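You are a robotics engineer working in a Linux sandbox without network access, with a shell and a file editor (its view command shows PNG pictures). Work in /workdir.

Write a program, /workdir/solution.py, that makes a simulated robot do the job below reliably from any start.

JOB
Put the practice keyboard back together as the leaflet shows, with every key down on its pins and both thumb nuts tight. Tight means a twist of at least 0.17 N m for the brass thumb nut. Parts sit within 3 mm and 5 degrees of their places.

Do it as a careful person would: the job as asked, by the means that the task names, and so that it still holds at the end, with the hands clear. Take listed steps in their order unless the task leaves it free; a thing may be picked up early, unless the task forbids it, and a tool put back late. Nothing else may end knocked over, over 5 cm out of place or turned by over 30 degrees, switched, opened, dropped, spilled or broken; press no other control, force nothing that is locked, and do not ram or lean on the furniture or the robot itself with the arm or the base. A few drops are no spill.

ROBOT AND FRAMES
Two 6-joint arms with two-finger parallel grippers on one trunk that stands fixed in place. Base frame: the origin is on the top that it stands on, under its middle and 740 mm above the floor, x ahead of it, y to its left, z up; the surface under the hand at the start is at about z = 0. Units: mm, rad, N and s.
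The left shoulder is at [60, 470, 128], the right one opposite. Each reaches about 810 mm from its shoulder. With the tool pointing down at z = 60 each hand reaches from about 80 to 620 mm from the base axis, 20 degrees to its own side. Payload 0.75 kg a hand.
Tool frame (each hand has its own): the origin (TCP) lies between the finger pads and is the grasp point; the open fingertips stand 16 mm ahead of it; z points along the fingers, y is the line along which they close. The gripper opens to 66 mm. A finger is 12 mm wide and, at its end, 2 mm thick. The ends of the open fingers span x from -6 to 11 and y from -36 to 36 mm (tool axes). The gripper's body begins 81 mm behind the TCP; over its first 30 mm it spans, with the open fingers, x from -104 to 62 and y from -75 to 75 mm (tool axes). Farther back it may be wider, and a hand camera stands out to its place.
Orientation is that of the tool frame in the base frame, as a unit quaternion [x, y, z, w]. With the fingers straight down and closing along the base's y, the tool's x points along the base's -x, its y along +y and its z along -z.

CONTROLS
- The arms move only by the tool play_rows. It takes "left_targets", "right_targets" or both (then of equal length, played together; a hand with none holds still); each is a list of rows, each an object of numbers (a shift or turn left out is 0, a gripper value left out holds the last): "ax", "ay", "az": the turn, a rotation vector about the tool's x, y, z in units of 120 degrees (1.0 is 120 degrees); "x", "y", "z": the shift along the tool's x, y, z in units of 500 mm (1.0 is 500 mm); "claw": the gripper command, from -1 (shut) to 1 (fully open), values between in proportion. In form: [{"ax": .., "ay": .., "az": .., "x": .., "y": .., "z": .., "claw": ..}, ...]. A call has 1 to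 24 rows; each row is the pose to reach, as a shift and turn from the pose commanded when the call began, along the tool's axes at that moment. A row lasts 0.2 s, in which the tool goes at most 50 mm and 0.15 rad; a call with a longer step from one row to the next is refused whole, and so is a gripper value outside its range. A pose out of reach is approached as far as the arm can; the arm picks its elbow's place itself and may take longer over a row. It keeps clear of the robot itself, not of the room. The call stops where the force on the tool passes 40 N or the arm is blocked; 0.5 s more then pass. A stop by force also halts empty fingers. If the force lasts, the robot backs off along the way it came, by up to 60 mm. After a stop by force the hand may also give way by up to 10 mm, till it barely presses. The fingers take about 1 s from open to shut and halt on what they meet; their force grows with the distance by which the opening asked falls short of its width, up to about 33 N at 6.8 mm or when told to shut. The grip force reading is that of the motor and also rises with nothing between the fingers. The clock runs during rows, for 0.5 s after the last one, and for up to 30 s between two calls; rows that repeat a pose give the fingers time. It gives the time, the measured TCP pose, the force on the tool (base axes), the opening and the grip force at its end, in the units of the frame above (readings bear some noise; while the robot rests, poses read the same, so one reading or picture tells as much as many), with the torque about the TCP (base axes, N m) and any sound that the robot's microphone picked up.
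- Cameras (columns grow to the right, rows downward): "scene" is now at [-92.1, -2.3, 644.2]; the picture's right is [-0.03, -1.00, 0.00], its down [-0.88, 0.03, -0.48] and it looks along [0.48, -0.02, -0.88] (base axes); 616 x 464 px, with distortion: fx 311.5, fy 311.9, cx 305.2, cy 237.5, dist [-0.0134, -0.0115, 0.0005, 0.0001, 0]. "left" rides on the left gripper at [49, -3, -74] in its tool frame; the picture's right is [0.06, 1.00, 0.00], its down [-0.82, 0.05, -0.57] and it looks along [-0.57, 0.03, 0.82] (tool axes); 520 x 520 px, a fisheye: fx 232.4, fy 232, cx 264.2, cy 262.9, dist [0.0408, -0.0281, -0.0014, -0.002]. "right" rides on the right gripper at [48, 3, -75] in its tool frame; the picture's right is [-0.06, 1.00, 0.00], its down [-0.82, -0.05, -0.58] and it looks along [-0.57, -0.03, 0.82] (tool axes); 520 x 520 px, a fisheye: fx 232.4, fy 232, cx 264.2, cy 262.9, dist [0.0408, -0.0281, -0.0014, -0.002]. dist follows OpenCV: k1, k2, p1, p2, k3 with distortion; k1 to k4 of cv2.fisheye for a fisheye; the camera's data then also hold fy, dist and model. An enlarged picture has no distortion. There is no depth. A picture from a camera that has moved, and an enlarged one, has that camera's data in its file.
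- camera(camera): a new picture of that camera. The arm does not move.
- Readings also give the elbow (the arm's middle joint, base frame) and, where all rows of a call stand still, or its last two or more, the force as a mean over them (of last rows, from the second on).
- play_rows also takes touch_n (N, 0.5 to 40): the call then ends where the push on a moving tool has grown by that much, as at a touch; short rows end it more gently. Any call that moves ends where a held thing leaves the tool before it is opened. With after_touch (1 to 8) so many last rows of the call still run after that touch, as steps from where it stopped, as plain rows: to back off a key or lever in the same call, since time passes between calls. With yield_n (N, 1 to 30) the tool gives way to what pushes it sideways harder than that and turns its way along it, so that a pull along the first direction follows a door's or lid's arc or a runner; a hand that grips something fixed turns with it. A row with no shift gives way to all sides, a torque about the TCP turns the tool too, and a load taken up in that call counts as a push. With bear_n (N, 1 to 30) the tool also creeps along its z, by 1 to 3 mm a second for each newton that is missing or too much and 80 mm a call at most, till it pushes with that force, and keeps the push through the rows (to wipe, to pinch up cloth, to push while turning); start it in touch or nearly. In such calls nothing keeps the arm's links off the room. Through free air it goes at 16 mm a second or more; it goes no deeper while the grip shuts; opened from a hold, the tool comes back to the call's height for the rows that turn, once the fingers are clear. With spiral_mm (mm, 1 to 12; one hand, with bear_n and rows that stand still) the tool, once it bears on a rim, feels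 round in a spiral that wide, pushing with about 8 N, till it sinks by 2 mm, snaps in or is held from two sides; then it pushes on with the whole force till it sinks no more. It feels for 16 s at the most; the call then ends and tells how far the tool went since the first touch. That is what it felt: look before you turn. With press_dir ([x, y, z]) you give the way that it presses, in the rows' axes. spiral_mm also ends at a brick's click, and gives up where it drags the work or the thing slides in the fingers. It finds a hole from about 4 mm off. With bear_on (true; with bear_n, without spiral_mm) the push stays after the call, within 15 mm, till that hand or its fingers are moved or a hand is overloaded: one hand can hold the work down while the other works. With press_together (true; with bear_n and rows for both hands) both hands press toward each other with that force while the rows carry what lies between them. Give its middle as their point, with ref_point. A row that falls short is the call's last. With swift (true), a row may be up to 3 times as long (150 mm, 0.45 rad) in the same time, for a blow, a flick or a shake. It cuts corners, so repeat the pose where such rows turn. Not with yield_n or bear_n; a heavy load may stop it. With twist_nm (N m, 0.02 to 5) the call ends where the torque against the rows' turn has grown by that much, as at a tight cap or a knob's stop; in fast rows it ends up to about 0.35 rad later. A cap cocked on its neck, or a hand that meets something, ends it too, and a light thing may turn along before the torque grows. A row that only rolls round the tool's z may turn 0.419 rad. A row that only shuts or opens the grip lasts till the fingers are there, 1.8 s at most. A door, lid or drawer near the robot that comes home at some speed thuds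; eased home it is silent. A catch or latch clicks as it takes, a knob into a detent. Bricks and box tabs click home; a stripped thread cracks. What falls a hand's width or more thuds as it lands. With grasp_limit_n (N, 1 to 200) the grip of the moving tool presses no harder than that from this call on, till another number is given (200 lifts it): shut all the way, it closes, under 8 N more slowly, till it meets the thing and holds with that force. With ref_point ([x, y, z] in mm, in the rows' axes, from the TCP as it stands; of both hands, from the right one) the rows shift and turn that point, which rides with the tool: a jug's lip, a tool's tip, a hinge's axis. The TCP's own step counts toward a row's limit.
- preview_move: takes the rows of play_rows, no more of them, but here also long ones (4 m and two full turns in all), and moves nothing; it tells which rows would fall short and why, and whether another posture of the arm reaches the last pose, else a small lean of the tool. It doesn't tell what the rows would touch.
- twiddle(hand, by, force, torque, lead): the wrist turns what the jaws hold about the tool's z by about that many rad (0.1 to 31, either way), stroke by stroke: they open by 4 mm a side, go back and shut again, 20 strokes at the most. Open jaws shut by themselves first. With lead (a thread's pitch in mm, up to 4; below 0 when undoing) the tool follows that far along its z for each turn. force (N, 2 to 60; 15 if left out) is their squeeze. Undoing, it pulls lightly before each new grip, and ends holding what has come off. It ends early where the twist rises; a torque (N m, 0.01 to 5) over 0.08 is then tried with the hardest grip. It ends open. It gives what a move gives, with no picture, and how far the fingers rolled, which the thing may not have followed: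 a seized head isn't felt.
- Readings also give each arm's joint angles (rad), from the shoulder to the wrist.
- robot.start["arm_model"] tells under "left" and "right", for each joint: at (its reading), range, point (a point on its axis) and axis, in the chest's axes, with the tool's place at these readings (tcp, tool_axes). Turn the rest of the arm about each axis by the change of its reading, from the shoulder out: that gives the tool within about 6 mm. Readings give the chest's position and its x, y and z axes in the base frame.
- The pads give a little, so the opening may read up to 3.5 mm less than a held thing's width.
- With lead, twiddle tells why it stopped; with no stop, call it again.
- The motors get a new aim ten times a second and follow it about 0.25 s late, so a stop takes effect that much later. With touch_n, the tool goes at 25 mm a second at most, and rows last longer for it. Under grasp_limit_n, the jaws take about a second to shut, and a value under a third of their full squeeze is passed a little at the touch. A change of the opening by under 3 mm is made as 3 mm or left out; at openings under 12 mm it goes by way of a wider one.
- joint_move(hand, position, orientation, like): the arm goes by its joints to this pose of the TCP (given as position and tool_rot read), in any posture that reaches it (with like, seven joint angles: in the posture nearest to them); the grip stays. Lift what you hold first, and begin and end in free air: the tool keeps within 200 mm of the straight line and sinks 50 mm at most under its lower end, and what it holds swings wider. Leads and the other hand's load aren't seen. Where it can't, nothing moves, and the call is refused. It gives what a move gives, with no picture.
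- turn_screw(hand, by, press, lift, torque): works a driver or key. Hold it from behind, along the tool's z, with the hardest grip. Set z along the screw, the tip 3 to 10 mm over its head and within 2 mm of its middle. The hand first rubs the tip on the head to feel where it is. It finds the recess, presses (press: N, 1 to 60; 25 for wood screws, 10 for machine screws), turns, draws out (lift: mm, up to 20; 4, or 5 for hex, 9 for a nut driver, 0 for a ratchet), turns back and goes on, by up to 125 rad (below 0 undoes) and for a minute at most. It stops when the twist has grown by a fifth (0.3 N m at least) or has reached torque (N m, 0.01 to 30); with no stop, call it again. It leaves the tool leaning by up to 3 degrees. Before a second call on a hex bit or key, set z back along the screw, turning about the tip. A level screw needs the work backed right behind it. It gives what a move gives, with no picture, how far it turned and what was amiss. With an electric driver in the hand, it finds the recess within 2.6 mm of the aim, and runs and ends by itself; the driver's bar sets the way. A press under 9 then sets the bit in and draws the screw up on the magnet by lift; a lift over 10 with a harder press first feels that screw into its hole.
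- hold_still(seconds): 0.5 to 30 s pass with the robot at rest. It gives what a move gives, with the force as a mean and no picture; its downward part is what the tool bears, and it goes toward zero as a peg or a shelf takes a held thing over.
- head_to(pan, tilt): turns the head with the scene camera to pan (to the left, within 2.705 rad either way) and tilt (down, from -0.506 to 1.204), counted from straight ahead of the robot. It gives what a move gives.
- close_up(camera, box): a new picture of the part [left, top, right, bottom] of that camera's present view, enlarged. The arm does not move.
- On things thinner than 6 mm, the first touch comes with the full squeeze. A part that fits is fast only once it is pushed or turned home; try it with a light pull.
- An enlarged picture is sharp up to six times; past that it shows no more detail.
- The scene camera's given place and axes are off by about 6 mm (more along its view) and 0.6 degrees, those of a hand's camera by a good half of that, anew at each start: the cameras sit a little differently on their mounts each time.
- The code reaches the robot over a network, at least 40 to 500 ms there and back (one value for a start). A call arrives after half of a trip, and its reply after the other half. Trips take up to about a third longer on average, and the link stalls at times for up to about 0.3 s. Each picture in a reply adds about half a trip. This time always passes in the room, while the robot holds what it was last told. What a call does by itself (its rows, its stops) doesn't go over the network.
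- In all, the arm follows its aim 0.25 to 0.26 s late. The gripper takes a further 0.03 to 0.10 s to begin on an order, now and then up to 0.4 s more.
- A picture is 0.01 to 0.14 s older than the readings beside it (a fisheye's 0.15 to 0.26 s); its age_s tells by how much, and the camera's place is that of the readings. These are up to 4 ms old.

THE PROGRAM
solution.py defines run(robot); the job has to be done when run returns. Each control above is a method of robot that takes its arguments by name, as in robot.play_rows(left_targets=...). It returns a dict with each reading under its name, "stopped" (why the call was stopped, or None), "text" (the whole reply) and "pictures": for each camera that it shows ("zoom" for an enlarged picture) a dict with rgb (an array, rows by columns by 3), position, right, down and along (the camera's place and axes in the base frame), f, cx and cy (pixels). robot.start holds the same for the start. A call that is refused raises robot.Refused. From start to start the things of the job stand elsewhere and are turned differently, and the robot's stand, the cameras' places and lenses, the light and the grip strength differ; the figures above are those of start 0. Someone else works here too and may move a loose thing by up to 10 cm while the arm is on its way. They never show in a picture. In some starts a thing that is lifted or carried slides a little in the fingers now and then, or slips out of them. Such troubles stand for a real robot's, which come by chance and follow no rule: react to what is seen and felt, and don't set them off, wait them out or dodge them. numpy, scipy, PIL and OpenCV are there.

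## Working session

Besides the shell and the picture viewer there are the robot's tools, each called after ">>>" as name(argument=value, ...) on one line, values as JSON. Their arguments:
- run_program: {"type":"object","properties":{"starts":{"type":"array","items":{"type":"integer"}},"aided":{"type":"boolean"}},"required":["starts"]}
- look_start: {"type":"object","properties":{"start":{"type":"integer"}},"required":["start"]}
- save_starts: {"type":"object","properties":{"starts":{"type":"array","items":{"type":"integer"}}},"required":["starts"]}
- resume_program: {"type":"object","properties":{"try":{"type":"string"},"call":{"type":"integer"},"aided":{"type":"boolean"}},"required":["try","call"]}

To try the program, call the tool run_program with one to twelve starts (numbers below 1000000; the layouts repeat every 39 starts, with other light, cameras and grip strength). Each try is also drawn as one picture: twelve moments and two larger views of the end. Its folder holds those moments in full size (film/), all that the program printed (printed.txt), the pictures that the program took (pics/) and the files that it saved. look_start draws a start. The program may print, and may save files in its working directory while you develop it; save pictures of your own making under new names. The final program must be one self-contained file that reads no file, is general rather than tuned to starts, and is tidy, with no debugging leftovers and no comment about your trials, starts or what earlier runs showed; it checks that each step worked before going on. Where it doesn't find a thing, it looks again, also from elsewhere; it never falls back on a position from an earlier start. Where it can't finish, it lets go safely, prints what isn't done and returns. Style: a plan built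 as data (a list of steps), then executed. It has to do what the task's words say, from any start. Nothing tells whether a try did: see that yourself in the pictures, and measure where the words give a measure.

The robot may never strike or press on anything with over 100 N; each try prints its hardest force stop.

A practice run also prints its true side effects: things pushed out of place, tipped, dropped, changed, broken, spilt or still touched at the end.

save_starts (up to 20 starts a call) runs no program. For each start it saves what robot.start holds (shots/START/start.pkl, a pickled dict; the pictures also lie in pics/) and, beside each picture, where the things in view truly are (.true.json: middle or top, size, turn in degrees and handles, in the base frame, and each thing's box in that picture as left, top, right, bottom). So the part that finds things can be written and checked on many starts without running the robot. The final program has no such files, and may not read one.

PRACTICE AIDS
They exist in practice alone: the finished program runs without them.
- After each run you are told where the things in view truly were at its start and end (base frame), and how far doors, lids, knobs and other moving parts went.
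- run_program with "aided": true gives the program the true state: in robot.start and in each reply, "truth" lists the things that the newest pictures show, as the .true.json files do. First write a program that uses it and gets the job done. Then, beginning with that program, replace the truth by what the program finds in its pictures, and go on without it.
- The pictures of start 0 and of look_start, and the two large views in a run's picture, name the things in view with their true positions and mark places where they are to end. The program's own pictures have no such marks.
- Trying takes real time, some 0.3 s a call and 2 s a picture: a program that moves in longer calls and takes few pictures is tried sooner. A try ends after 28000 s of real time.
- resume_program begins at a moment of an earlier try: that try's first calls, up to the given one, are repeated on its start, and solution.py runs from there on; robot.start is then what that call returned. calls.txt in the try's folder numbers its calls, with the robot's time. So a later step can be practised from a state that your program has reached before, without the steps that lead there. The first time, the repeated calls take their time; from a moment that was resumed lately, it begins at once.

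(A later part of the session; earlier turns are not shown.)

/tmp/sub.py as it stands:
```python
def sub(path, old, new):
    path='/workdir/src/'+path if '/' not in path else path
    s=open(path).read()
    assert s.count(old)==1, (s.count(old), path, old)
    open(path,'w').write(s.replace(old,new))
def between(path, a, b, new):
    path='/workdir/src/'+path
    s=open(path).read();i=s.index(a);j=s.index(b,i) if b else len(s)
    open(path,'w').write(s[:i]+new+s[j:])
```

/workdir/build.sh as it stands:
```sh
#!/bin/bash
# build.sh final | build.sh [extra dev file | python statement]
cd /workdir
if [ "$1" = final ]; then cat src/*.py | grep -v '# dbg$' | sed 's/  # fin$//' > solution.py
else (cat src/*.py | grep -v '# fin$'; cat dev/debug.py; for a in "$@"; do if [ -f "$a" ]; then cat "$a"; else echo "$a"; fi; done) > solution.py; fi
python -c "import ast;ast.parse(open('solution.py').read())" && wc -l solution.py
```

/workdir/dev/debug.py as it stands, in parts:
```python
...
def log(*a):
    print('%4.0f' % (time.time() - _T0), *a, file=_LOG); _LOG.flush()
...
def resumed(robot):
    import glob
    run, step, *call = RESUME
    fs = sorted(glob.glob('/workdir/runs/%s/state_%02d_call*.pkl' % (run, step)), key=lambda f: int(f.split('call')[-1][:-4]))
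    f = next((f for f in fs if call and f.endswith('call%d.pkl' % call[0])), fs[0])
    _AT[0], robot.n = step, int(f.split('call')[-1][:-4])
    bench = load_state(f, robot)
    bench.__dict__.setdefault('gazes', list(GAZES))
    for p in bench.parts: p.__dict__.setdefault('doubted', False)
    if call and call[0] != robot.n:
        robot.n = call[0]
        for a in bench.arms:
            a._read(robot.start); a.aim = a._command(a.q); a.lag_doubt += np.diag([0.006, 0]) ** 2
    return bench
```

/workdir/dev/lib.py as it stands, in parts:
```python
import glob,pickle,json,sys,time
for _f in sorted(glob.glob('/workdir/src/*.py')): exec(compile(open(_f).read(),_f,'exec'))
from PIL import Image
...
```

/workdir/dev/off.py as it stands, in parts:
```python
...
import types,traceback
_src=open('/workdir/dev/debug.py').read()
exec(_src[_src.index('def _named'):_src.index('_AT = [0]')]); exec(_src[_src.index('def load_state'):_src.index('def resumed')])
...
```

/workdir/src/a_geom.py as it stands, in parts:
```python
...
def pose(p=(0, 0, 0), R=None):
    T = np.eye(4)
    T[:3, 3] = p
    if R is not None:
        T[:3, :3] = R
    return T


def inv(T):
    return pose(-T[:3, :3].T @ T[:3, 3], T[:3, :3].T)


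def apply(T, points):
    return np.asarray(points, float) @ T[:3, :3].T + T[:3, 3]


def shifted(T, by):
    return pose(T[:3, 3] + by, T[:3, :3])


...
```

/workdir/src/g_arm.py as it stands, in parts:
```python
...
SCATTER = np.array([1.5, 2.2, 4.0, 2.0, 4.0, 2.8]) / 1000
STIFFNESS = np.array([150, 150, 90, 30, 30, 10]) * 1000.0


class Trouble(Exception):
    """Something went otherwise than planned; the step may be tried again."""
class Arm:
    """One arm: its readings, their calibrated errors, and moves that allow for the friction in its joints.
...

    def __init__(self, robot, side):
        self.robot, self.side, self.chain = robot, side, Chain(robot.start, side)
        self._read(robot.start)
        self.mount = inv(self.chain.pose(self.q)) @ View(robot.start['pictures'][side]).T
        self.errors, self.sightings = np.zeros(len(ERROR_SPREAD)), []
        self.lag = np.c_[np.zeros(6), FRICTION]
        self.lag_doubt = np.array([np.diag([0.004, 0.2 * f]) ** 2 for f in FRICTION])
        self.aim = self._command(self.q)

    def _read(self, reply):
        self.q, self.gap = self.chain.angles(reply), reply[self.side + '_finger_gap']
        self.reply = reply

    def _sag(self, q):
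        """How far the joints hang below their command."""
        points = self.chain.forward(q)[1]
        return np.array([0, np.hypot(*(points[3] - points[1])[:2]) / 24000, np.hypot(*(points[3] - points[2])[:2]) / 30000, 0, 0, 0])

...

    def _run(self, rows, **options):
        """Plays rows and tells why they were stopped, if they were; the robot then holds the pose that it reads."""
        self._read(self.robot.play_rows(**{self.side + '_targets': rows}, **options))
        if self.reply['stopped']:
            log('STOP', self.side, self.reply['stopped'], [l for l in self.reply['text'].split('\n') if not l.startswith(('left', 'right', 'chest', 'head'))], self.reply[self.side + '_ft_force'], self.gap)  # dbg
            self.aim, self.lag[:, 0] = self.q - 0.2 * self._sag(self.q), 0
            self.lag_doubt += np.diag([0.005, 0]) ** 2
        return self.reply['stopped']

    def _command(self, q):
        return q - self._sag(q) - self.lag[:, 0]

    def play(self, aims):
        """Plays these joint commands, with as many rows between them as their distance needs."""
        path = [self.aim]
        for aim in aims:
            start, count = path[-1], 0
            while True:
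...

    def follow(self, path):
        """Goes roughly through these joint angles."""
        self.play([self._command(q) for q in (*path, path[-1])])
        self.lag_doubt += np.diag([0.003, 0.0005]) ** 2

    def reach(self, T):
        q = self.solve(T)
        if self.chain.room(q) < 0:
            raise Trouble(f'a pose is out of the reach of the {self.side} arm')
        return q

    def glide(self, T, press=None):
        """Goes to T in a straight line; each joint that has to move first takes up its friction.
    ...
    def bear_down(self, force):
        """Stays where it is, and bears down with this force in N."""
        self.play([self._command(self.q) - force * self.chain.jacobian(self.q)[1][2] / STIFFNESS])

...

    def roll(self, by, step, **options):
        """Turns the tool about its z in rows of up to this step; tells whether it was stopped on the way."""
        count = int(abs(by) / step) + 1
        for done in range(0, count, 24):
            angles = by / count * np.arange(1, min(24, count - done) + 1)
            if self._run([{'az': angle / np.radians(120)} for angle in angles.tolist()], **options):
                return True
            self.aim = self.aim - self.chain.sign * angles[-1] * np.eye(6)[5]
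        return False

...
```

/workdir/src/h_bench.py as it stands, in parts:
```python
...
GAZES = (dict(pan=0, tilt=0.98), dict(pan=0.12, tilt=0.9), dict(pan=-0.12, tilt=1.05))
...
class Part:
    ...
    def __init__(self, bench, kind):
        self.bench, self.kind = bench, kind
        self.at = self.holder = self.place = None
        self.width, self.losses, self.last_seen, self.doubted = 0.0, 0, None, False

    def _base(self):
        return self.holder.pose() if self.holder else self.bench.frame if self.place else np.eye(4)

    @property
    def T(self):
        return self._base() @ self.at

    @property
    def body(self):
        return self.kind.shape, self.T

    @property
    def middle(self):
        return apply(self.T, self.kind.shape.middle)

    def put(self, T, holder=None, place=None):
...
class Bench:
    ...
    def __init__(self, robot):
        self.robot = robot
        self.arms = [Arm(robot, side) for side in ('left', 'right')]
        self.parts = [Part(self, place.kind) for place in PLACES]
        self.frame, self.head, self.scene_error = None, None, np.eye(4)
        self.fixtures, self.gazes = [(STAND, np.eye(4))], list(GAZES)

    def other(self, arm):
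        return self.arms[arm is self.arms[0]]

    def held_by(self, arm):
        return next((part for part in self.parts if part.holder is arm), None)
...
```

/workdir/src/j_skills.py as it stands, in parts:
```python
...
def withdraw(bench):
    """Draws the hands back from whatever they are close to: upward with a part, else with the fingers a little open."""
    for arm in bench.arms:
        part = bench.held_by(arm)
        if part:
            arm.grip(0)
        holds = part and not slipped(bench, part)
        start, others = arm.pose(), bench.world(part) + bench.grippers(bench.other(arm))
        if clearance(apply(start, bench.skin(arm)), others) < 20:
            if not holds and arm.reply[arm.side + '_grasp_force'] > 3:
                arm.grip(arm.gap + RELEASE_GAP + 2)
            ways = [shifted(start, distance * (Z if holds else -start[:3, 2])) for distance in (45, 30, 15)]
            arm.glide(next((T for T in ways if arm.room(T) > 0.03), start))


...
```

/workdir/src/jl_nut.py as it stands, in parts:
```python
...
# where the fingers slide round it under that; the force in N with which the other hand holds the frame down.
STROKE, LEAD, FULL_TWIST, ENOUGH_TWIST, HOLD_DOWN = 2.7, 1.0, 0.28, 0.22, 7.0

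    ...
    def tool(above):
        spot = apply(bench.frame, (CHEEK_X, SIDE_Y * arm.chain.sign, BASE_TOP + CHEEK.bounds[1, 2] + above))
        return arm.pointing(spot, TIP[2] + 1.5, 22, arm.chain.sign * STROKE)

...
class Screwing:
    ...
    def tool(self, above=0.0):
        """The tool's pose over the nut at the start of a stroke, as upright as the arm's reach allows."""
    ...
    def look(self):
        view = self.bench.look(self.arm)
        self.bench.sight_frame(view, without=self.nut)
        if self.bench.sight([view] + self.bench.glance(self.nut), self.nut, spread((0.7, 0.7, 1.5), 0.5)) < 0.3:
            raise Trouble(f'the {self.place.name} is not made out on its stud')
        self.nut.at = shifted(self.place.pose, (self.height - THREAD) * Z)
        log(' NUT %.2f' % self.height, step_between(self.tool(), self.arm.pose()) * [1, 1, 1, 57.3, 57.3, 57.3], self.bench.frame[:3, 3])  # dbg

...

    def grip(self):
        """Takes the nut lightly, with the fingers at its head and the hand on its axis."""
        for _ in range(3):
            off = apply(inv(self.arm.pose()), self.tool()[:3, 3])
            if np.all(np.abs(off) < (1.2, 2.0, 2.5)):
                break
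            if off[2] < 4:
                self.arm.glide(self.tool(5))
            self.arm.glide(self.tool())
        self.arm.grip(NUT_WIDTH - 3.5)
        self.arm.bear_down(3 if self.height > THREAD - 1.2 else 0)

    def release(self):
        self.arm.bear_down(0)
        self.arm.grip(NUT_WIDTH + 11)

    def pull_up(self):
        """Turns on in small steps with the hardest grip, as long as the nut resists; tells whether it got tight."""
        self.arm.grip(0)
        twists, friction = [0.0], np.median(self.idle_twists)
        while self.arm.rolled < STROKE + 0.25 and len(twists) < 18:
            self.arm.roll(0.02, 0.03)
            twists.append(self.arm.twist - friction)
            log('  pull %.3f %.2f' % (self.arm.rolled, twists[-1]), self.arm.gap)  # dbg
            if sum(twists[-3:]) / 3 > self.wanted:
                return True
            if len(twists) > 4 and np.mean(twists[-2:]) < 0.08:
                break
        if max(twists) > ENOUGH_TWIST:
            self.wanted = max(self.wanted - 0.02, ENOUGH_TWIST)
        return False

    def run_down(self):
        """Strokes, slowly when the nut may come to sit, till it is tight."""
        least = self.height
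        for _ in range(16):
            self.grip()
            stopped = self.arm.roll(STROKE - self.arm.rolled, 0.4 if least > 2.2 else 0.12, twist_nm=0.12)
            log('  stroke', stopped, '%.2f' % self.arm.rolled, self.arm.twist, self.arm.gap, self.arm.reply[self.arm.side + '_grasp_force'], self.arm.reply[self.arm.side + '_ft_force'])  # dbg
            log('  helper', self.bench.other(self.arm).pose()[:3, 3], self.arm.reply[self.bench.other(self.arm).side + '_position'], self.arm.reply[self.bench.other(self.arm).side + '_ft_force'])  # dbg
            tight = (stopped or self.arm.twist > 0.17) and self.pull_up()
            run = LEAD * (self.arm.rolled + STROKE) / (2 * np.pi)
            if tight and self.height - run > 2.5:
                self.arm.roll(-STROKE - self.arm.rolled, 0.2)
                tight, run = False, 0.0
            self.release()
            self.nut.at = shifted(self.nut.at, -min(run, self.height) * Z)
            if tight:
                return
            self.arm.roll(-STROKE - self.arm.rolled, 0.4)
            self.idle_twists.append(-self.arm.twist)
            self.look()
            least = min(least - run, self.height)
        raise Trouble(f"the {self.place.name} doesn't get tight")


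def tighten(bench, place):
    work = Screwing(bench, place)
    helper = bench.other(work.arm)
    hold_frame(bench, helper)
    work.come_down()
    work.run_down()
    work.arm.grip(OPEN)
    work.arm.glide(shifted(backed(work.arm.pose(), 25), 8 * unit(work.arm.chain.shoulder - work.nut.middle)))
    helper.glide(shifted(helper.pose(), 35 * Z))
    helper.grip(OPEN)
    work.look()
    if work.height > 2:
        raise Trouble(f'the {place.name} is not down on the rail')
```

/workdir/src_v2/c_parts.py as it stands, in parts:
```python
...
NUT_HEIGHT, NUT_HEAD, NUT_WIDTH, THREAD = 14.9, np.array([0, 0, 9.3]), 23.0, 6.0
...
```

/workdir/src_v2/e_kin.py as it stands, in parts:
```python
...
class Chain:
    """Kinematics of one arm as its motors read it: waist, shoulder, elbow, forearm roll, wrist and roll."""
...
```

```bash
cd /workdir && cat /tmp/sub.py; ./nutlog 029_start39 029_start74 028_start1 | cut -c1-260 | grep -v "seating\|se\[" | head -90
```

```text
def sub(path, old, new):
    path='/workdir/src/'+path if '/' not in path else path
    s=open(path).read()
    assert s.count(old)==1, (s.count(old), path, old)
    open(path,'w').write(s.replace(old,new))
def between(path, a, b, new):
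    path='/workdir/src/'+path
    s=open(path).read();i=s.index(a);j=s.index(b,i) if b else len(s)
    open(path,'w').write(s[:i]+new+s[j:])
##### 029_start39
191 found thumb nut 0.61 [314. 335. 16.] [ 0. -0.01 1. ]
221 found thumb nut 0.45 [ 306. -480. 15.] [-0. 0. 1.]

2210 == tightening the left thumb nut t 1735.6 call 1015
  
  h6.99 [-2.3 0.0 29.4 -2.2 -1.8 -0.2] [403.3 -73.6 0.3]  - 2.70 0.07 21.8 11.9 [-0.8, 0.1, 0.6]
  h6.06 [ 0.9 0.3 -2.6 0.1 0.3 -0.7] [406.7 -74.2 0.3]  - 2.70 0.07 21.6 14.5 [2.0, -2.6, 4.2]
  h5.00 [ 0.8 0.4 -1.1 0.1 0.4 -0.6] [406.0 -74.4 -0.1]  - 2.70 0.11 21.6 13.5 [6.6, -7.5, 7.9]
  h4.55 [-0.7 0.8 1.1 0.0 0.8 -0.5] [407.4 -75.3 -0.3]  - 2.70 0.11 21.6 13.2 [1.6, -2.1, -2.6]
  h3.44 [-0.2 1. 2.0 0.3 1.2 -0.8] [407.2 -74.4 -0.2]  - 2.70 0.1 21.8 12.3 [-3.9, 6.2, -0.5]
  h2.54 [-0.1 1.7 1.7 0.2 1.4 -0.4] [406.2 -74.5 -0.3]  - 2.70 0.1 21.8 11.8 [6.2, -8.5, 5.0]
  h1.87 [-0.3 0.7 5.2 -0.5 -0.0 -0.6] [407.3 -74.2 -0.6]  - 2.70 0.11 21.9 14.5 [-2.9, 3.8, -6.4]
  h0.76 [ 4.3 -0.9 0.0 -0.2 -0.2 -0.3 ] [404.5 -72.7 -0.5]  True -2.31 -0.1 21.8 14.7 [3.7, -4.1, 2.6] 0.08 0.22 0.27 0.33 0.29
  h0.93 [ -4.4 6.9 33.7 -0.0 -0.9 -25.5] [402.6 -72.9 -0.1] 
2493 == tightening the right thumb nut t 1878.5 call 1104
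  
  h6.77 [ 0.1 0.4 29.8 0.1 -0.2 -0.0] [401.7 -73.7 -0.7]  - 2.70 0.07 21.6 14.4 [1.4, 0.7, -0.2]
  2536 TROUBLE tightening the right thumb nut Trouble('the frame is not where it was')
2549 == tightening the right thumb nut t 1924.2 call 1132
  
  h5.95 [ 1.5 0.6 29.4 0. -0.1 -0.0] [401.5 -73.8 -0.8 ]  - 2.70 0.08 21.6 13.8 [-1.8, -2.3, 0.4]
  h4.37 [ 1.8 -0.1 1.5 -0.0 0.1 -1.0] [395.7 -75.6 -1.0]  - 2.70 0.1 21.8 12.9 [-5.7, -4.4, -0.6]
  h2.99 [ 0.4 -2.6 0.7 -0.6 1.1 -0.9] [391.6 -77.5 -0.9]  - 2.70 0.12 21.8 13.2 [-2.7, -1.6, -2.3]
  h2.10 [ 0.1 -1.5 0.0 -0.3 0.6 -1.0] [390.9 -78.6 -1.3]  - 2.70 0.09 21.6 12.9 [0.4, -0.3, -0.4]
  h1.26 [ 1.1 -0.8 0.9 -0.1 0.4 -0.8] [390.4 -78.6 -1. ]  - 2.70 0.08 21.8 12.6 [1.3, 0.3, -0.5]
  h1.17 [ 0.8 -0.0 1.0 0.0 0.5 -1.1] [390.7 -78.7 -1.0]  - 2.70 0.19 21.1 11.9 [5.5, 4.0, -3.5] 0.11 0.14 0.19 0.25 0.25 0.06 0.07
  2865 TROUBLE tightening the right thumb nut Trouble('the frame is not where it was')
2885 == tightening the right thumb nut t 2068.2 call 1217
  
  h0.97 [ 2.1 0.4 28.6 -0.3 0.0 0. ] [416.6 -74.0 -1.1]  True -1.99 -0.03 21.9 14.3 [-0.3, -0.7, 0.5] 0.27 0.27 0.31
  h0.82 [ -7.1 -1.9 34.2 1.3 -0.5 -42.9] [416.0 -73.5 -0.7] 
##### 029_start74
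195 found thumb nut 0.57 [ 307. -438. 15.] [-0. -0.01 1. ]
197 found thumb nut 0.54 [339. 392. 16.] [0. 0. 1.]

2076 == tightening the left thumb nut t 1680.0 call 936
  
  h7.20 [-0.1 1.7 30.5 -0.0 -0.0 0.2] [402.6 -32.3 -0.0]  - 2.70 0.1 21.8 10.3 [-0.5, -0.1, 1.2]
  h6.16 [ 1.3 -0.3 -1.1 -0.1 -0.2 -0.7] [402.7 -32.2 -0.2 ]  - 2.70 0.11 21.8 9.6 [3.3, -3.6, 3.8]
  h5.28 [ 1.3 -0.1 -1.1 -0.1 -0.2 -0.7] [402.4 -32.4 -0.1]  - 2.70 0.07 21.8 9.9 [3.8, -3.6, 3.6]
  h4.21 [ 1.7 -0.6 -1.9 -0.3 -0.3 -0.9] [402.4 -32.2 0.0]  - 2.70 0.05 21.8 9.9 [-0.3, 0.4, 0.5]
  h3.52 [ 1.1 -0.7 -1.8 -0.3 -0.4 -0.8] [402.3 -32.6 -0. ]  - 2.70 0.11 21.8 10.0 [-3.4, 2.5, 0.6]
  h2.41 [ 0.9 0.1 -2.6 -0.2 -0.3 -0.6] [402.5 -32.6 0.0]  - 2.70 0.06 22.0 10.2 [3.1, -2.1, 1.3]
  h1.78 [ 0.7 0.3 0.1 0.1 -0.0 -0.9] [402.3 -32.4 -0.1 ]  - 2.70 0.18 21.2 9.3 [0.8, -1.9, 0.4] 0.05 0.16 0.17 0.16 0.17 0.24 0.19 0.24 0.22 0.20 0.21 0.03 0.18
  2385 TROUBLE tightening the left thumb nut Trouble('the frame is not where it was')
2403 == tightening the left thumb nut t 1830.2 call 1028
  
  h0.97 [-1.6 1.1 25.0 0.4 0.4 -0.1] [414.9 -50.0 0.7]  True -2.35 -0.04 22.0 11.2 [-7.7, 8.3, 0.1] 0.24 0.25 0.31 0.30
  h0.66 [ -4.4 3.8 36.9 -1.3 -1.3 -23.2] [414.5 -49.5 0.5 ] 
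2463 == tightening the right thumb nut t 1867.5 call 1051
  
  h6.47 [ 0.6 1.3 28.9 -0.0 0.1 0.1] [413.4 -50.0 -0.1]  - 2.70 0.1 21.8 9.6 [0.8, 0.4, 3.1]
  h5.90 [ 0.6 -0.0 -1.6 0. -0.2 -0.8] [413.6 -50.2 0.1 ]  - 2.70 0.09 21.8 9.5 [2.0, 1.5, 4.2]
  h5.01 [ 1.1 1.1 -1.9 0.1 -0.5 -0.6] [413.6 -50.3 -0.0]  - 2.70 0.04 22.0 9.4 [-0.2, -0.9, 1.2]
  h4.17 [ 0.7 0.1 -0.4 -0.1 -0.2 -0.8] [413.3 -50.2 -0.1]  - 2.70 0.04 21.8 11.4 [0.6, 0.1, 0.7]
  h3.28 [ 0.7 0.0 0.5 -0.2 -0.2 -0.9] [413.4 -50.2 -0.3]  - 2.70 0.09 21.8 11.6 [1.7, 0.7, 0.3]
  h2.50 [ 0.4 0.4 1.7 -0.3 -0.3 -0.6] [413.4 -50.4 -0.1]  - 2.70 0.07 21.8 11.6 [1.1, -0.3, 0.2]
  h1.57 [ 0.5 1.2 2.6 -0.4 -0.3 -0.6] [413.4 -50.5 -0.1]  - 2.70 0.16 21.5 10.7 [1.8, 1.4, -5.0]
  h0.93 [ 1.5 5.2 0.8 0.6 -0.2 -0.5] [412. -51.4 -0.2]  True -2.49 -0.03 22.0 10.1 [0.1, -1.0, -0.8] 0.22 0.23 0.27 0.26 0.28 0.32
  h1.03 [ -5.2 -3.8 34.5 0.4 -0.3 -17.3] [412.1 -51.8 -0.1 ] 
##### 028_start1
183 found thumb nut 0.70 [ 310. -320. 16.] [ 0. -0. 1.]
213 found thumb nut 0.43 [344. 491. 16.] [0.01 0. 1. ]

  R0.0 
  R3.0 
821 == tightening the left thumb nut t 507.1 call 290
  
  h5.62 [ 2.2 -3.3 34.0 -0.0 -0.0 0.0] [402.3 89.9 -2.3]  - 2.70 0.1 21.9 7.7 [-0.9, 0.4, 0.6]
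  h4.59 [-0.5 1.4 -1.0 0.0 0.7 -0.3] [405.8 89.1 -3.0]  - 2.70 0.14 21.9 8.6 [-1.5, 1.1, -0.2]
  h3.78 [-0.2 1.1 -0.2 0.7 0.1 -0.6] [406.3 89.9 -2.6]  - 2.70 0.07 21.9 10.9 [2.9, -1.0, 2.3]
  h2.56 [ 0.3 -0.1 1.1 0.6 0.4 -1.1] [404.4 90.7 -2.4]  - 2.70 0.08 22.1 11.3 [1.1, -0.2, -0.1]
  h1.58 [ 0.2 0.4 2.2 0.5 0.5 -0.9] [405.4 90.3 -2.5]  - 2.70 0.07 22.3 12.0 [-0.6, 0.1, 0.0]
  h0.48 [ 1.0 0.0 3.1 0.5 0.5 -0.8] [404.8 90.6 -2.3]  - 2.70 0.11 23.0 13.5 [1.7, -0.3, -2.7]
  h-0.20 [ 0.7 1.1 -1.3 0.1 0.0 -0.6] [405.9 90.5 -2.2]  - 2.70 0.16 21.9 11.4 [3.2, -2.5, -0.8]
  h-0.77 [ 0.3 0.2 -0.5 0.0 -0.0 -0.8] [404.6 91.6 -2.5]  True -2.37 -0.11 22.8 12.5 [0.8, -0.6, 0.2] 0.24 0.26 0.17 0.02 0.13 0.17 0.08 0.10 0.11 0.15 0.02 0.11 0.09 0.08 0.11 0.15 0.18 0.22 0.19 0.25 0.26 0.28 0.27 0.01 0.13 0.21 0.23 0.08 0.12 0.15
  h-0.48 [-1.2 -8.8 0.6 -0.7 -0.4 -1.1 ] [403.5 92.8 -2.9]  True -2.54 -0.08 22.3 10.5 [0.0, 0.0, -0.9] 0.30 0.32 0.36
  h-0.76 [-3.7 3.8 36.4 -1.1 -1.3 -9.6 ] [400.3 92.3 -1.8] 
1299 == tightening the right thumb nut t 705.1 call 418
  
  h5.08 [ 0.1 2.0 31.4 2.4 -1.9 0.0] [401.8 89.8 -0.4 ]  - 2.70 0.08 23.2 16.0 [-0.2, -0.4, 4.4]
  h4.24 [ 1.1 0.1 -0.5 0.1 0.0 -0.6] [398.1 88.6 0.0]  - 2.70 0.05 21.9 10.3 [-0.3, 1.1, 2.8]
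  h3.63 [ 0.8 -0.5 1.7 -0.5 0.2 -0.9] [400.0 89.6 0. ]  - 2.70 0.05 21.9 9.3 [-5.8, -7.0, -0.8]
  h2.61 [ 1.9 1.5 5.8 -0.4 0.3 -0.8] [400.0 89.6 -0.4]  - 2.70 0.07 21.9 10.1 [0.5, 1.7, 0.9]
  h1.53 [ 2.5 2.0 0.0 0.3 -0.2 -0.6] [400.7 89.9 -0.1 ]  - 2.70 0.09 21.9 9.2 [-7.8, -8.6, 0.1]
  h0.61 [ 1.3 1.4 3.5 0.4 -0.4 -0.7] [399.3 89.0 -0.3]  - 2.70 0.1 21.9 9.3 [-8.5, -9.5, -5.7]
  h-0.15 [ 1.4 -0.6 -3.0 -0.3 0.0 -0.7 ] [401.3 88.7 -0.2]  - 2.70 0.2 23.0 12.4 [8.3, 7.7, 2.7] 0.24 0.23 0.19 0.27 0.22 0.20 0.21 0.01 0.02 0.09 0.13 -0.04
  1650 TROUBLE tightening the right thumb nut Trouble('the right thumb nut is not made out on its stud')
1666 == tightening the right thumb nut t 885.0 call 528
```

```bash
cd /workdir && cp -r src src_v3 && cat > /tmp/e.py <<'E'
exec(open('/tmp/sub.py').read())
sub('g_arm.py', '''    def __init__(self, robot, side):
        self.robot, self.side, self.chain = robot, side, Chain(robot.start, side)
''', '''    def __init__(self, robot, side):
        self.robot, self.side, self.chain, self.other = robot, side, Chain(robot.start, side), None
''')
between('g_arm.py', '    def _run(self, rows, **options):', '    def _command(self, q):', '''    def _run(self, rows, **options):
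        """Plays rows and tells why they were stopped, if they were; both arms then hold the poses that they read."""
        reply = self.robot.play_rows(**{self.side + '_targets': rows}, **options)
        for arm in (self, self.other):
            arm._read(reply)
            if reply['stopped']:
                arm._take_aim(arm.q - 0.2 * arm._sag(arm.q))
        if reply['stopped']:  # dbg
            log('STOP', self.side, self.reply['stopped'], self.reply[self.side + '_ft_force'], self.gap)  # dbg
        return reply['stopped']

    def _take_aim(self, aim):
        """Notes a command that is only roughly known."""
        self.aim, self.lag[:, 0] = aim, 0
        self.lag_doubt += np.diag([0.005, 0]) ** 2

''')
between('g_arm.py', '    def follow(self, path):', '    def reach(self, T):', '''    def follow(self, path):
        """Goes roughly through these joint angles, in free air; ending far off, it has lost track of its command."""
        self.play([self._command(q) for q in (*path, path[-1])])
        self.lag_doubt += np.diag([0.003, 0.0005]) ** 2
        log('  follow', self.side, ((self.q - path[-1]) * 1000).round())  # dbg
        if np.abs(self.q - path[-1]).max() > ASTRAY:
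            self._take_aim(self.q - self._sag(self.q))
            self.play([self._command(path[-1])] * 2)
            log('  ASTRAY', self.side, ((self.q - path[-1]) * 1000).round())  # dbg

''')
sub('g_arm.py', '''STIFFNESS = np.array([150, 150, 90, 30, 30, 10]) * 1000.0
''', '''STIFFNESS = np.array([150, 150, 90, 30, 30, 10]) * 1000.0
ASTRAY = 0.05
''')
sub('g_arm.py', '''    def roll(self, by, step, **options):''', '''    @property
    def squeeze(self):
        return self.reply[self.side + '_grasp_force']

    def roll(self, by, step, **options):''')
sub('h_bench.py', '''        self.arms = [Arm(robot, side) for side in ('left', 'right')]
''', '''        left, right = self.arms = [Arm(robot, side) for side in ('left', 'right')]
        left.other, right.other = right, left
''')
sub('h_bench.py', '''    def other(self, arm):
        return self.arms[arm is self.arms[0]]

''', '')
sub('j_skills.py', "arm.reply[arm.side + '_grasp_force'] > 3", "arm.squeeze > 3")
import re,glob
for f in glob.glob('/workdir/src/*.py'):
    s=open(f).read()
    t=re.sub(r'(?:self\.bench|bench|self)\.other\(((?:[\w\.]|\[\d\])+)\)', r'\1.other', s)
    if t!=s: open(f,'w').write(t)
E
python /tmp/e.py; grep -n "\.other" src/*.py | cut -c1-170; grep -n "\.other(" dev/*.py | head
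```

```text
src/g_arm.py:23:        self.robot, self.side, self.chain, self.other = robot, side, Chain(robot.start, side), None
src/g_arm.py:81:        for arm in (self, self.other):
src/h_bench.py:52:        left.other, right.other = right, left
src/h_bench.py:91:        self.park(arm.other)
src/h_bench.py:201:        skin, bodies = self.skin(arm), self.world(self.held_by(arm)) + self.grippers(arm.other)
src/i_route.py:118:    tools = {giver: held.tool, giver.other: taken.tool}
src/j_skills.py:224:    bench.park(arm.other)
src/j_skills.py:256:            bench.park(legs[0].arm.other)
src/j_skills.py:273:        start, others = arm.pose(), bench.world(part) + bench.grippers(arm.other)
src/jl_nut.py:101:            log('  helper', self.arm.other.pose()[:3, 3], self.arm.reply[self.arm.other.side + '_position'], self.arm.reply[self.arm.other.side + '_ft_f
src/jl_nut.py:120:    helper = work.arm.other
dev/x8.py:3:    robot=bench.robot;arm=part.holder;bench.park(bench.other(arm));s=arm.chain.sign
```

```bash
cd /workdir && cat > /tmp/e.py <<'E'
exec(open('/tmp/sub.py').read())
sub('jl_nut.py','2.7, 1.0, 0.28, 0.22, 7.0','2.7, 1.0, 0.28, 0.22, 6.0')
between('jl_nut.py', '    def grip(self):', '    def release(self):', '''    def grip(self, squash):
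        """Takes the nut, with the fingers at its head and the hand on its axis; they shut by squash mm more than it allows."""
        for attempt in range(4):
            off = apply(inv(self.arm.pose()), self.tool()[:3, 3])
            if np.all(np.abs(off) < np.array([1.2, 2.0, 2.5]) * (2 if attempt == 3 else 1)):
                break
            if attempt == 3:
                raise Trouble(f"the hand doesn't get to the {self.place.name}")
            if off[2] < 4:
                self.arm.glide(self.tool(5))
            self.arm.glide(self.tool())
        self.arm.grip(NUT_WIDTH - squash)
        self.check_grip()
        self.arm.bear_down(3 if self.height > THREAD - 1.2 else 0)

    def check_grip(self):
        if self.arm.squeeze < 3 or self.arm.gap < NUT_WIDTH - 4.5:
            raise Trouble(f'the fingers lost the {self.place.name}')

''')
between('jl_nut.py', '    def pull_up(self):', 'def tighten(bench, place):', '''    def pull_up(self):
        """Turns on in small steps with the hardest grip, as long as the nut resists; tells whether it got tight."""
        self.arm.grip(0)
        twists, friction = [0.0], np.median(self.idle_twists)
        while self.arm.rolled < STROKE + 0.25 and len(twists) < 18:
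            self.arm.roll(0.02, 0.03)
            self.check_grip()
            twists.append(self.arm.twist - friction)
            log('  pull %.3f %.2f' % (self.arm.rolled, twists[-1]), self.arm.gap)  # dbg
            if sum(twists[-3:]) / 3 > self.wanted:
                return True
            if len(twists) > 4 and np.mean(twists[-2:]) < 0.08:
                break
        if max(twists) > ENOUGH_TWIST:
            self.wanted = max(self.wanted - 0.02, ENOUGH_TWIST)
        return False

    def stroke(self, careful):
        """One stroke, slow and with a firm grip if the nut may come to sit; tells whether it got tight."""
        self.grip(6 if careful else 3.5)
        stopped = self.arm.roll(STROKE - self.arm.rolled, 0.12 if careful else 0.4, twist_nm=0.12)
        log('  stroke', stopped, '%.2f' % self.arm.rolled, self.arm.twist, self.arm.gap, self.arm.squeeze, self.arm.reply[self.arm.side + '_ft_force'])  # dbg
        self.check_grip()
        if stopped:
            self.arm.other.bear_down(HOLD_DOWN)
        log('  helper', self.arm.other.pose()[:3, 3], self.arm.reply[self.arm.other.side + '_ft_force'])  # dbg
        return (stopped or self.arm.twist > 0.19) and self.pull_up()

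    def run_down(self):
        """Strokes till the nut is tight; one that binds while still high is backed off."""
        least = self.height
        for _ in range(16):
            tight = self.stroke(careful=least < 2.4)
            run = LEAD * (self.arm.rolled + STROKE) / (2 * np.pi)
            if tight and self.height - run > 2.5:
                self.arm.roll(-STROKE - self.arm.rolled, 0.2)
                tight, run = False, 0.0
            self.release()
            self.nut.at = shifted(self.nut.at, -min(run, self.height) * Z)
            if tight:
                return
            self.arm.roll(-STROKE - self.arm.rolled, 0.4)
            self.idle_twists.append(-self.arm.twist)
            self.look()
            least = min(least - run, self.height)
        raise Trouble(f"the {self.place.name} doesn't get tight")


''')
sub('/workdir/dev/debug.py', "    bench.__dict__.setdefault('gazes', list(GAZES))\n", "    bench.__dict__.setdefault('gazes', list(GAZES))\n    bench.arms[0].other, bench.arms[1].other = bench.arms[::-1]\n")
E
python /tmp/e.py; sed -n '/^def tighten/,$p' src/jl_nut.py; ls runs/030_start79/state_2* runs/030_start43/state* runs/030_start41/state* runs/030_start78/state*; cat dev/off.py
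```

```text
def tighten(bench, place):
    work = Screwing(bench, place)
    helper = work.arm.other
    hold_frame(bench, helper)
    work.come_down()
    work.run_down()
    work.arm.grip(OPEN)
    work.arm.glide(shifted(backed(work.arm.pose(), 25), 8 * unit(work.arm.chain.shoulder - work.nut.middle)))
    helper.glide(shifted(helper.pose(), 35 * Z))
    helper.grip(OPEN)
    work.look()
    if work.height > 2:
        raise Trouble(f'the {place.name} is not down on the rail')


runs/030_start41/state_00_call0.pkl
runs/030_start41/state_01_call10.pkl
runs/030_start41/state_02_call31.pkl
runs/030_start41/state_03_call55.pkl
runs/030_start41/state_04_call55.pkl
runs/030_start41/state_05_call88.pkl
runs/030_start43/state_00_call0.pkl
runs/030_start43/state_01_call10.pkl
runs/030_start43/state_02_call34.pkl
runs/030_start43/state_03_call54.pkl
runs/030_start43/state_04_call69.pkl
runs/030_start43/state_05_call114.pkl
runs/030_start78/state_00_call0.pkl
runs/030_start78/state_01_call10.pkl
runs/030_start78/state_02_call30.pkl
runs/030_start78/state_03_call54.pkl
runs/030_start78/state_04_call54.pkl
runs/030_start78/state_05_call88.pkl
runs/030_start78/state_06_call139.pkl
runs/030_start78/state_07_call178.pkl
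runs/030_start79/state_20_call963.pkl
runs/030_start79/state_21_call1002.pkl
runs/030_start79/state_22_call1046.pkl
runs/030_start79/state_23_call1083.pkl
runs/030_start79/state_24_call1207.pkl
exec(open('/workdir/dev/lib.py').read())
import types,traceback
_src=open('/workdir/dev/debug.py').read()
exec(_src[_src.index('def _named'):_src.index('_AT = [0]')]); exec(_src[_src.index('def load_state'):_src.index('def resumed')])
def state(run,n):
    b=load_state(glob.glob('/workdir/runs/%s/state_%02d_call*.pkl'%(run,n))[0],types.SimpleNamespace(n=0))
    for p in b.parts: p.__dict__.setdefault('doubted',False)
    return b
```

```bash
cd /workdir && sed -i "s/    for p in b.parts: p.__dict__.setdefault('doubted',False)/&\n    b.arms[0].other,b.arms[1].other=b.arms[::-1]/" dev/off.py && tail -3 runs/030_start43/calls.txt | cut -c1-200; tail -3 runs/030_start41/calls.txt | cut -c1-200; ./build.sh "RESUME=('030_start43',5,182)" "ONLY=[5,6]"
```

```text
180 448.4 s close_up
181 448.8 s close_up
182 449.2 s close_up
154 355.6 s close_up
155 355.9 s close_up
156 356.1 s close_up
2292 solution.py
```

>>> resume_program(try="030_start43", call=182, aided=true)

```text
start 43: the program ran to its end; ended at 737 s after 133 calls; force stops 0; side effects: none; picture: runs/031_start43/film.png
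truly, at the start (base frame, mm): red-dot piano key middle [431.0, 292.0, 22.0], turned 180.0 degrees; orange-dot piano key middle [485.0, -232.0, 22.0], turned 0.0 degrees; yellow-dot piano key middle [327.0, -232.0, 22.0], turned 0.0 degrees; green-dot piano key middle [480.0, 292.0, 22.0], turned 180.0 degrees; teal-dot piano key middle [336.0, 292.0, 22.0], turned -180.0 degrees; blue-dot piano key middle [379.0, -232.0, 22.0], turned 0.0 degrees; purple-dot piano key middle [392.0, 292.0, 22.0], turned -180.0 degrees; pink-dot piano key middle [433.0, -232.0, 22.0], turned 0.0 degrees; black piano key middle [290.0, 267.0, 24.0], turned -180.0 degrees; black piano key middle [247.0, 267.0, 24.0], turned 180.0 degrees; black piano key middle [143.0, 257.0, 22.0], turned -115.0 degrees; black piano key middle [282.0, -207.0, 24.0], turned 0.0 degrees; black piano key middle [237.0, -207.0, 24.0], turned 0.0 degrees; cheek block middle [517.0, 484.0, 11.0], turned 90.0 degrees; cheek block middle [425.0, -378.0, 25.0], turned -90.0 degrees; front slat middle [185.0, 30.0, 21.0], turned -90.0 degrees
truly, at the end (base frame, mm): red-dot piano key middle [384.0, 113.0, 54.0], turned -90.0 degrees; orange-dot piano key middle [385.0, 89.0, 54.0], turned -90.0 degrees; yellow-dot piano key middle [386.0, 65.0, 54.0], turned -90.0 degrees; green-dot piano key middle [480.0, 292.0, 22.0], turned -180.0 degrees; teal-dot piano key middle [336.0, 292.0, 22.0], turned -180.0 degrees; blue-dot piano key middle [379.0, -232.0, 22.0], turned 0.0 degrees; purple-dot piano key middle [392.0, 292.0, 22.0], turned -180.0 degrees; pink-dot piano key middle [429.0, -232.0, 22.0], turned 0.0 degrees; black piano key middle [290.0, 267.0, 24.0], turned -180.0 degrees; black piano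 key middle [247.0, 267.0, 24.0], turned -180.0 degrees; black piano key middle [143.0, 257.0, 22.0], turned -115.0 degrees; black piano key middle [282.0, -207.0, 24.0], turned 0.0 degrees; black piano key middle [237.0, -207.0, 24.0], turned 0.0 degrees; cheek block middle [517.0, 484.0, 11.0], turned 90.0 degrees; cheek block middle [425.0, -378.0, 25.0], turned -90.0 degrees; front slat middle [185.0, 30.0, 21.0], turned -90.0 degrees
seating the white key D: no white key D was found that can be brought to its place
The keyboard is together and both thumb nuts are tight.
```

```bash
cd /workdir; ./lg 031_start43 "glide\|  frame \|grip \|sight\|  at " | head -70; grep follow runs/031_start43/log.txt | cut -c1-100 | head -30
```

```text
275 == seating the white key D t 449.2 call 182
276 route white key D 10.8 [('right', array([25., 0., 9.]), array([-0.3, 0. , -1. ]), 0), ('left', array([-40., 0., 11.]), array([ 0.5, -0. , -0.9]), 0)]
276 travel right [ 478. -164. 96.] via 2 margin 7.0 q [ 0.73 0.77 0.87 -0.25 1.66 -0.84]
279 follow right [ 2. -11. -2. 5. -2. 1.] [k001]
281 travel right [ 280. -470. 280.] via 2 margin 7.0 q [ 0.04 -0.46 1.85 -0.06 1.74 0.06]
284 follow right [ 4. 6. -2. -3. -2. -0.]
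307 found white key D 0.70 [ 459. -229. 18.] [-0.02 1. 0.02] [k002]
307 route white key D inf []
308 make room white key D right [ 456. -248. 41.] [16, -16]
308 travel right [ 456. -248. 86.] via 2 margin 7.0 q [ 0.55 0.4 1.52 -0.09 1.21 -1. ]
319 follow right [ -1. -12. 6. 1. -5. 6.] [k003]
347 TROUBLE seating the white key D Trouble('no white key D was found that can be brought to its place') 
347 travel right [ 280. -470. 280.] via 2 margin 7.0 q [ 0.04 -0.46 1.85 -0.06 1.74 0.06]
349 follow right [11. -3. -7. -5. -2. -2.] [k004] [k005] [k006] [k007] [k008] [k009] [k010] [k011] [k012] [k013] [k014] [k015] [k016] [k017] [k018] [k019] [k020]
380 found white key D 0.59 [ 471. -223. 18.] [-0.01 -1. -0.01] [k021]
380 == seating the white key D t 512.0 call 214
381 route white key D 8.7 [('right', array([25., 5., 10.]), array([ 0., 1., -0.]), 0), ('left', array([-40., 0., 8.]), array([ 0., 0., -1.]), 0)]
381 travel right [ 472. -176. 93.] via 2 margin 7.0 q [ 0.65 0.57 1.21 -0.08 1.35 -0.93]
396 follow right [ 1. -18. -2. -3. -2. 8.] [k022]
399 reconsider white key D 0.62 0.00 False [k023] [k024]
418 route white key D 7.0 [('right', array([25., 6., 10.]), array([-0., 1., -0.]), 0), ('left', array([-40., 0., 8.]), array([ 0., 0., -1.]), 0)]
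418 travel right [232. -17. 129.] via 2 margin 1.2 q [1.18 0.12 1.99 0.34 0.26 1.1 ]
424 follow right [ 2. -1. -12. -9. 7. 16.]
424 travel left [178. 64. 182.] via 2 margin 7.0 q [ 1.01 -0.11 2.05 0.88 0.73 -2.74]
431 follow left [-13. -4. -14. 5. 11. -4.] [k025] [k026]
450 travel right [ 280. -470. 280.] via 2 margin 7.0 q [ 0.04 -0.46 1.85 -0.06 1.74 0.06]
453 follow right [ 2. 7. 12. -5. -10. 7.] [k027]
454 route white key D 0.0 [('left', array([-40., 0., 8.]), array([-0., 0., -1.]), 0)]
454 travel left [353. 89. 123.] via 2 margin 4.5 q [ 0.88 0.45 1.29 0.08 1.39 -2.17]
457 follow left [ 2. -18. 9. 2. -12. -5.] [k028]
458 seen [-1.35 -2.56 67.46 -1.32 -1.9 65.14] [k029]
462 seen [ 0.57 0.21 45.66 0.58 0.14 44.54] [k030]
475 seen [-0.35 0.33 32.85 -0.35 0.81 33.11] [k031]
492 seen [ 0.25 -0.15 0.81 0.25 0.08 0.73] [k032] [k033]
499 SEATED white key D 0.73 [ 0.31 0.14 0.03 0.31 0.24 -0.91]
499 == seating the white key E t 644.2 call 269
499 route white key E 4.4 [('right', array([-62., 0., 16.]), array([ 0.5, -0. , -0.9]), 0)]
499 travel left [280. 470. 280.] via 2 margin 2.0 q [-0.04 -0.43 1.82 0.08 1.73 0.06]
504 follow left [ 1. 6. -11. -6. 3. -7.]
504 travel right [ 326. -318. 93.] via 2 margin 7.0 q [ 0.23 -0.14 2.32 0.59 0.91 1.43]
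507 follow right [-6. -9. -1. -3. -7. 2.] [k034] [k035] [k036]
525 route white key E 0.7 [('right', array([-61., 0., 17.]), array([ 0.5, 0. , -0.9]), 0)]
525 travel right [324. 61. 129.] via 4 margin 4.5 q [ 1.28 0.86 0.66 -0.54 1.47 -1.86]
537 follow right [ 1. -10. -6. 4. 11. 10.] [k037]
538 seen [-4.74 -0.36 63.26 -4.68 0.58 66.67] [k038]
543 seen [-0.26 1.12 46.31 -0.24 1.67 47.99] [k039]
555 seen [-1.61 0.11 33.52 -1.6 0.04 34.79] [k040]
581 seen [0.79 0.3 2.35 0.81 0.29 0.47] [k041] [k042]
589 SEATED white key E 0.71 [ 0.37 0.23 0.93 0.37 -0.31 0.66]
589 travel right [ 280. -470. 280.] via 2 margin 2.0 q [ 0.04 -0.46 1.85 -0.06 1.74 0.06]
593 follow right [ 16. -16. 4. -12. -4. 5.]
 279   follow right [  2. -11.  -2.   5.  -2.   1.]
 284   follow right [ 4.  6. -2. -3. -2. -0.]
 319   follow right [ -1. -12.   6.   1.  -5.   6.]
 349   follow right [11. -3. -7. -5. -2. -2.]
 396   follow right [  1. -18.  -2.  -3.  -2.   8.]
 424   follow right [  2.  -1. -12.  -9.   7.  16.]
 431   follow left [-13.  -4. -14.   5.  11.  -4.]
 453   follow right [  2.   7.  12.  -5. -10.   7.]
 457   follow left [  2. -18.   9.   2. -12.  -5.]
 504   follow left [  1.   6. -11.  -6.   3.  -7.]
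 507   follow right [-6. -9. -1. -3. -7.  2.]
 537   follow right [  1. -10.  -6.   4.  11.  10.]
 593   follow right [ 16. -16.   4. -12.  -4.   5.]
```

View /workdir/runs/031_start43/film.png

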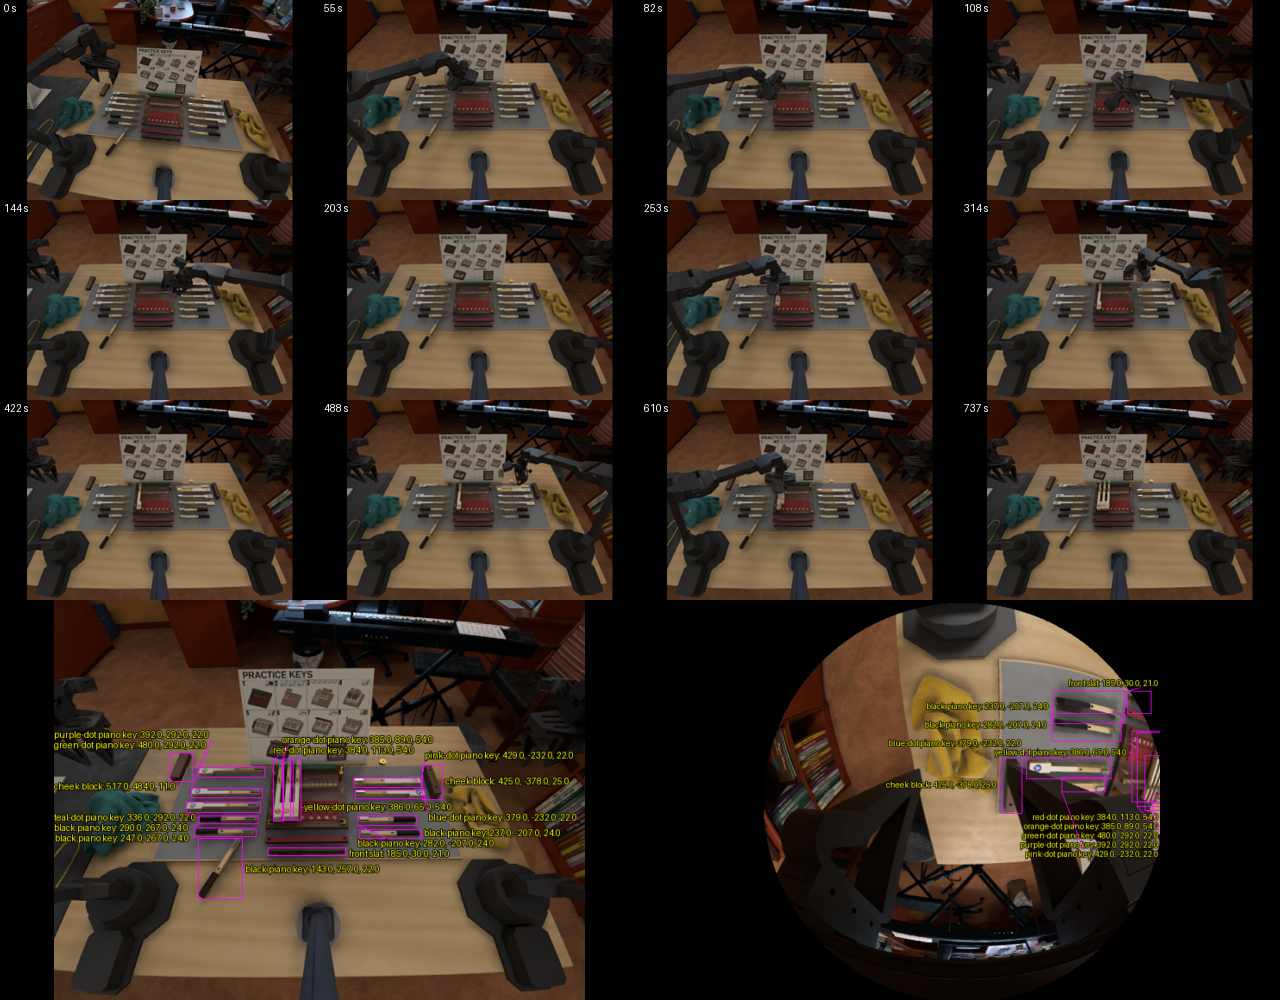

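```bash
cd /workdir && ./build.sh
```

```text
2290 solution.py
```

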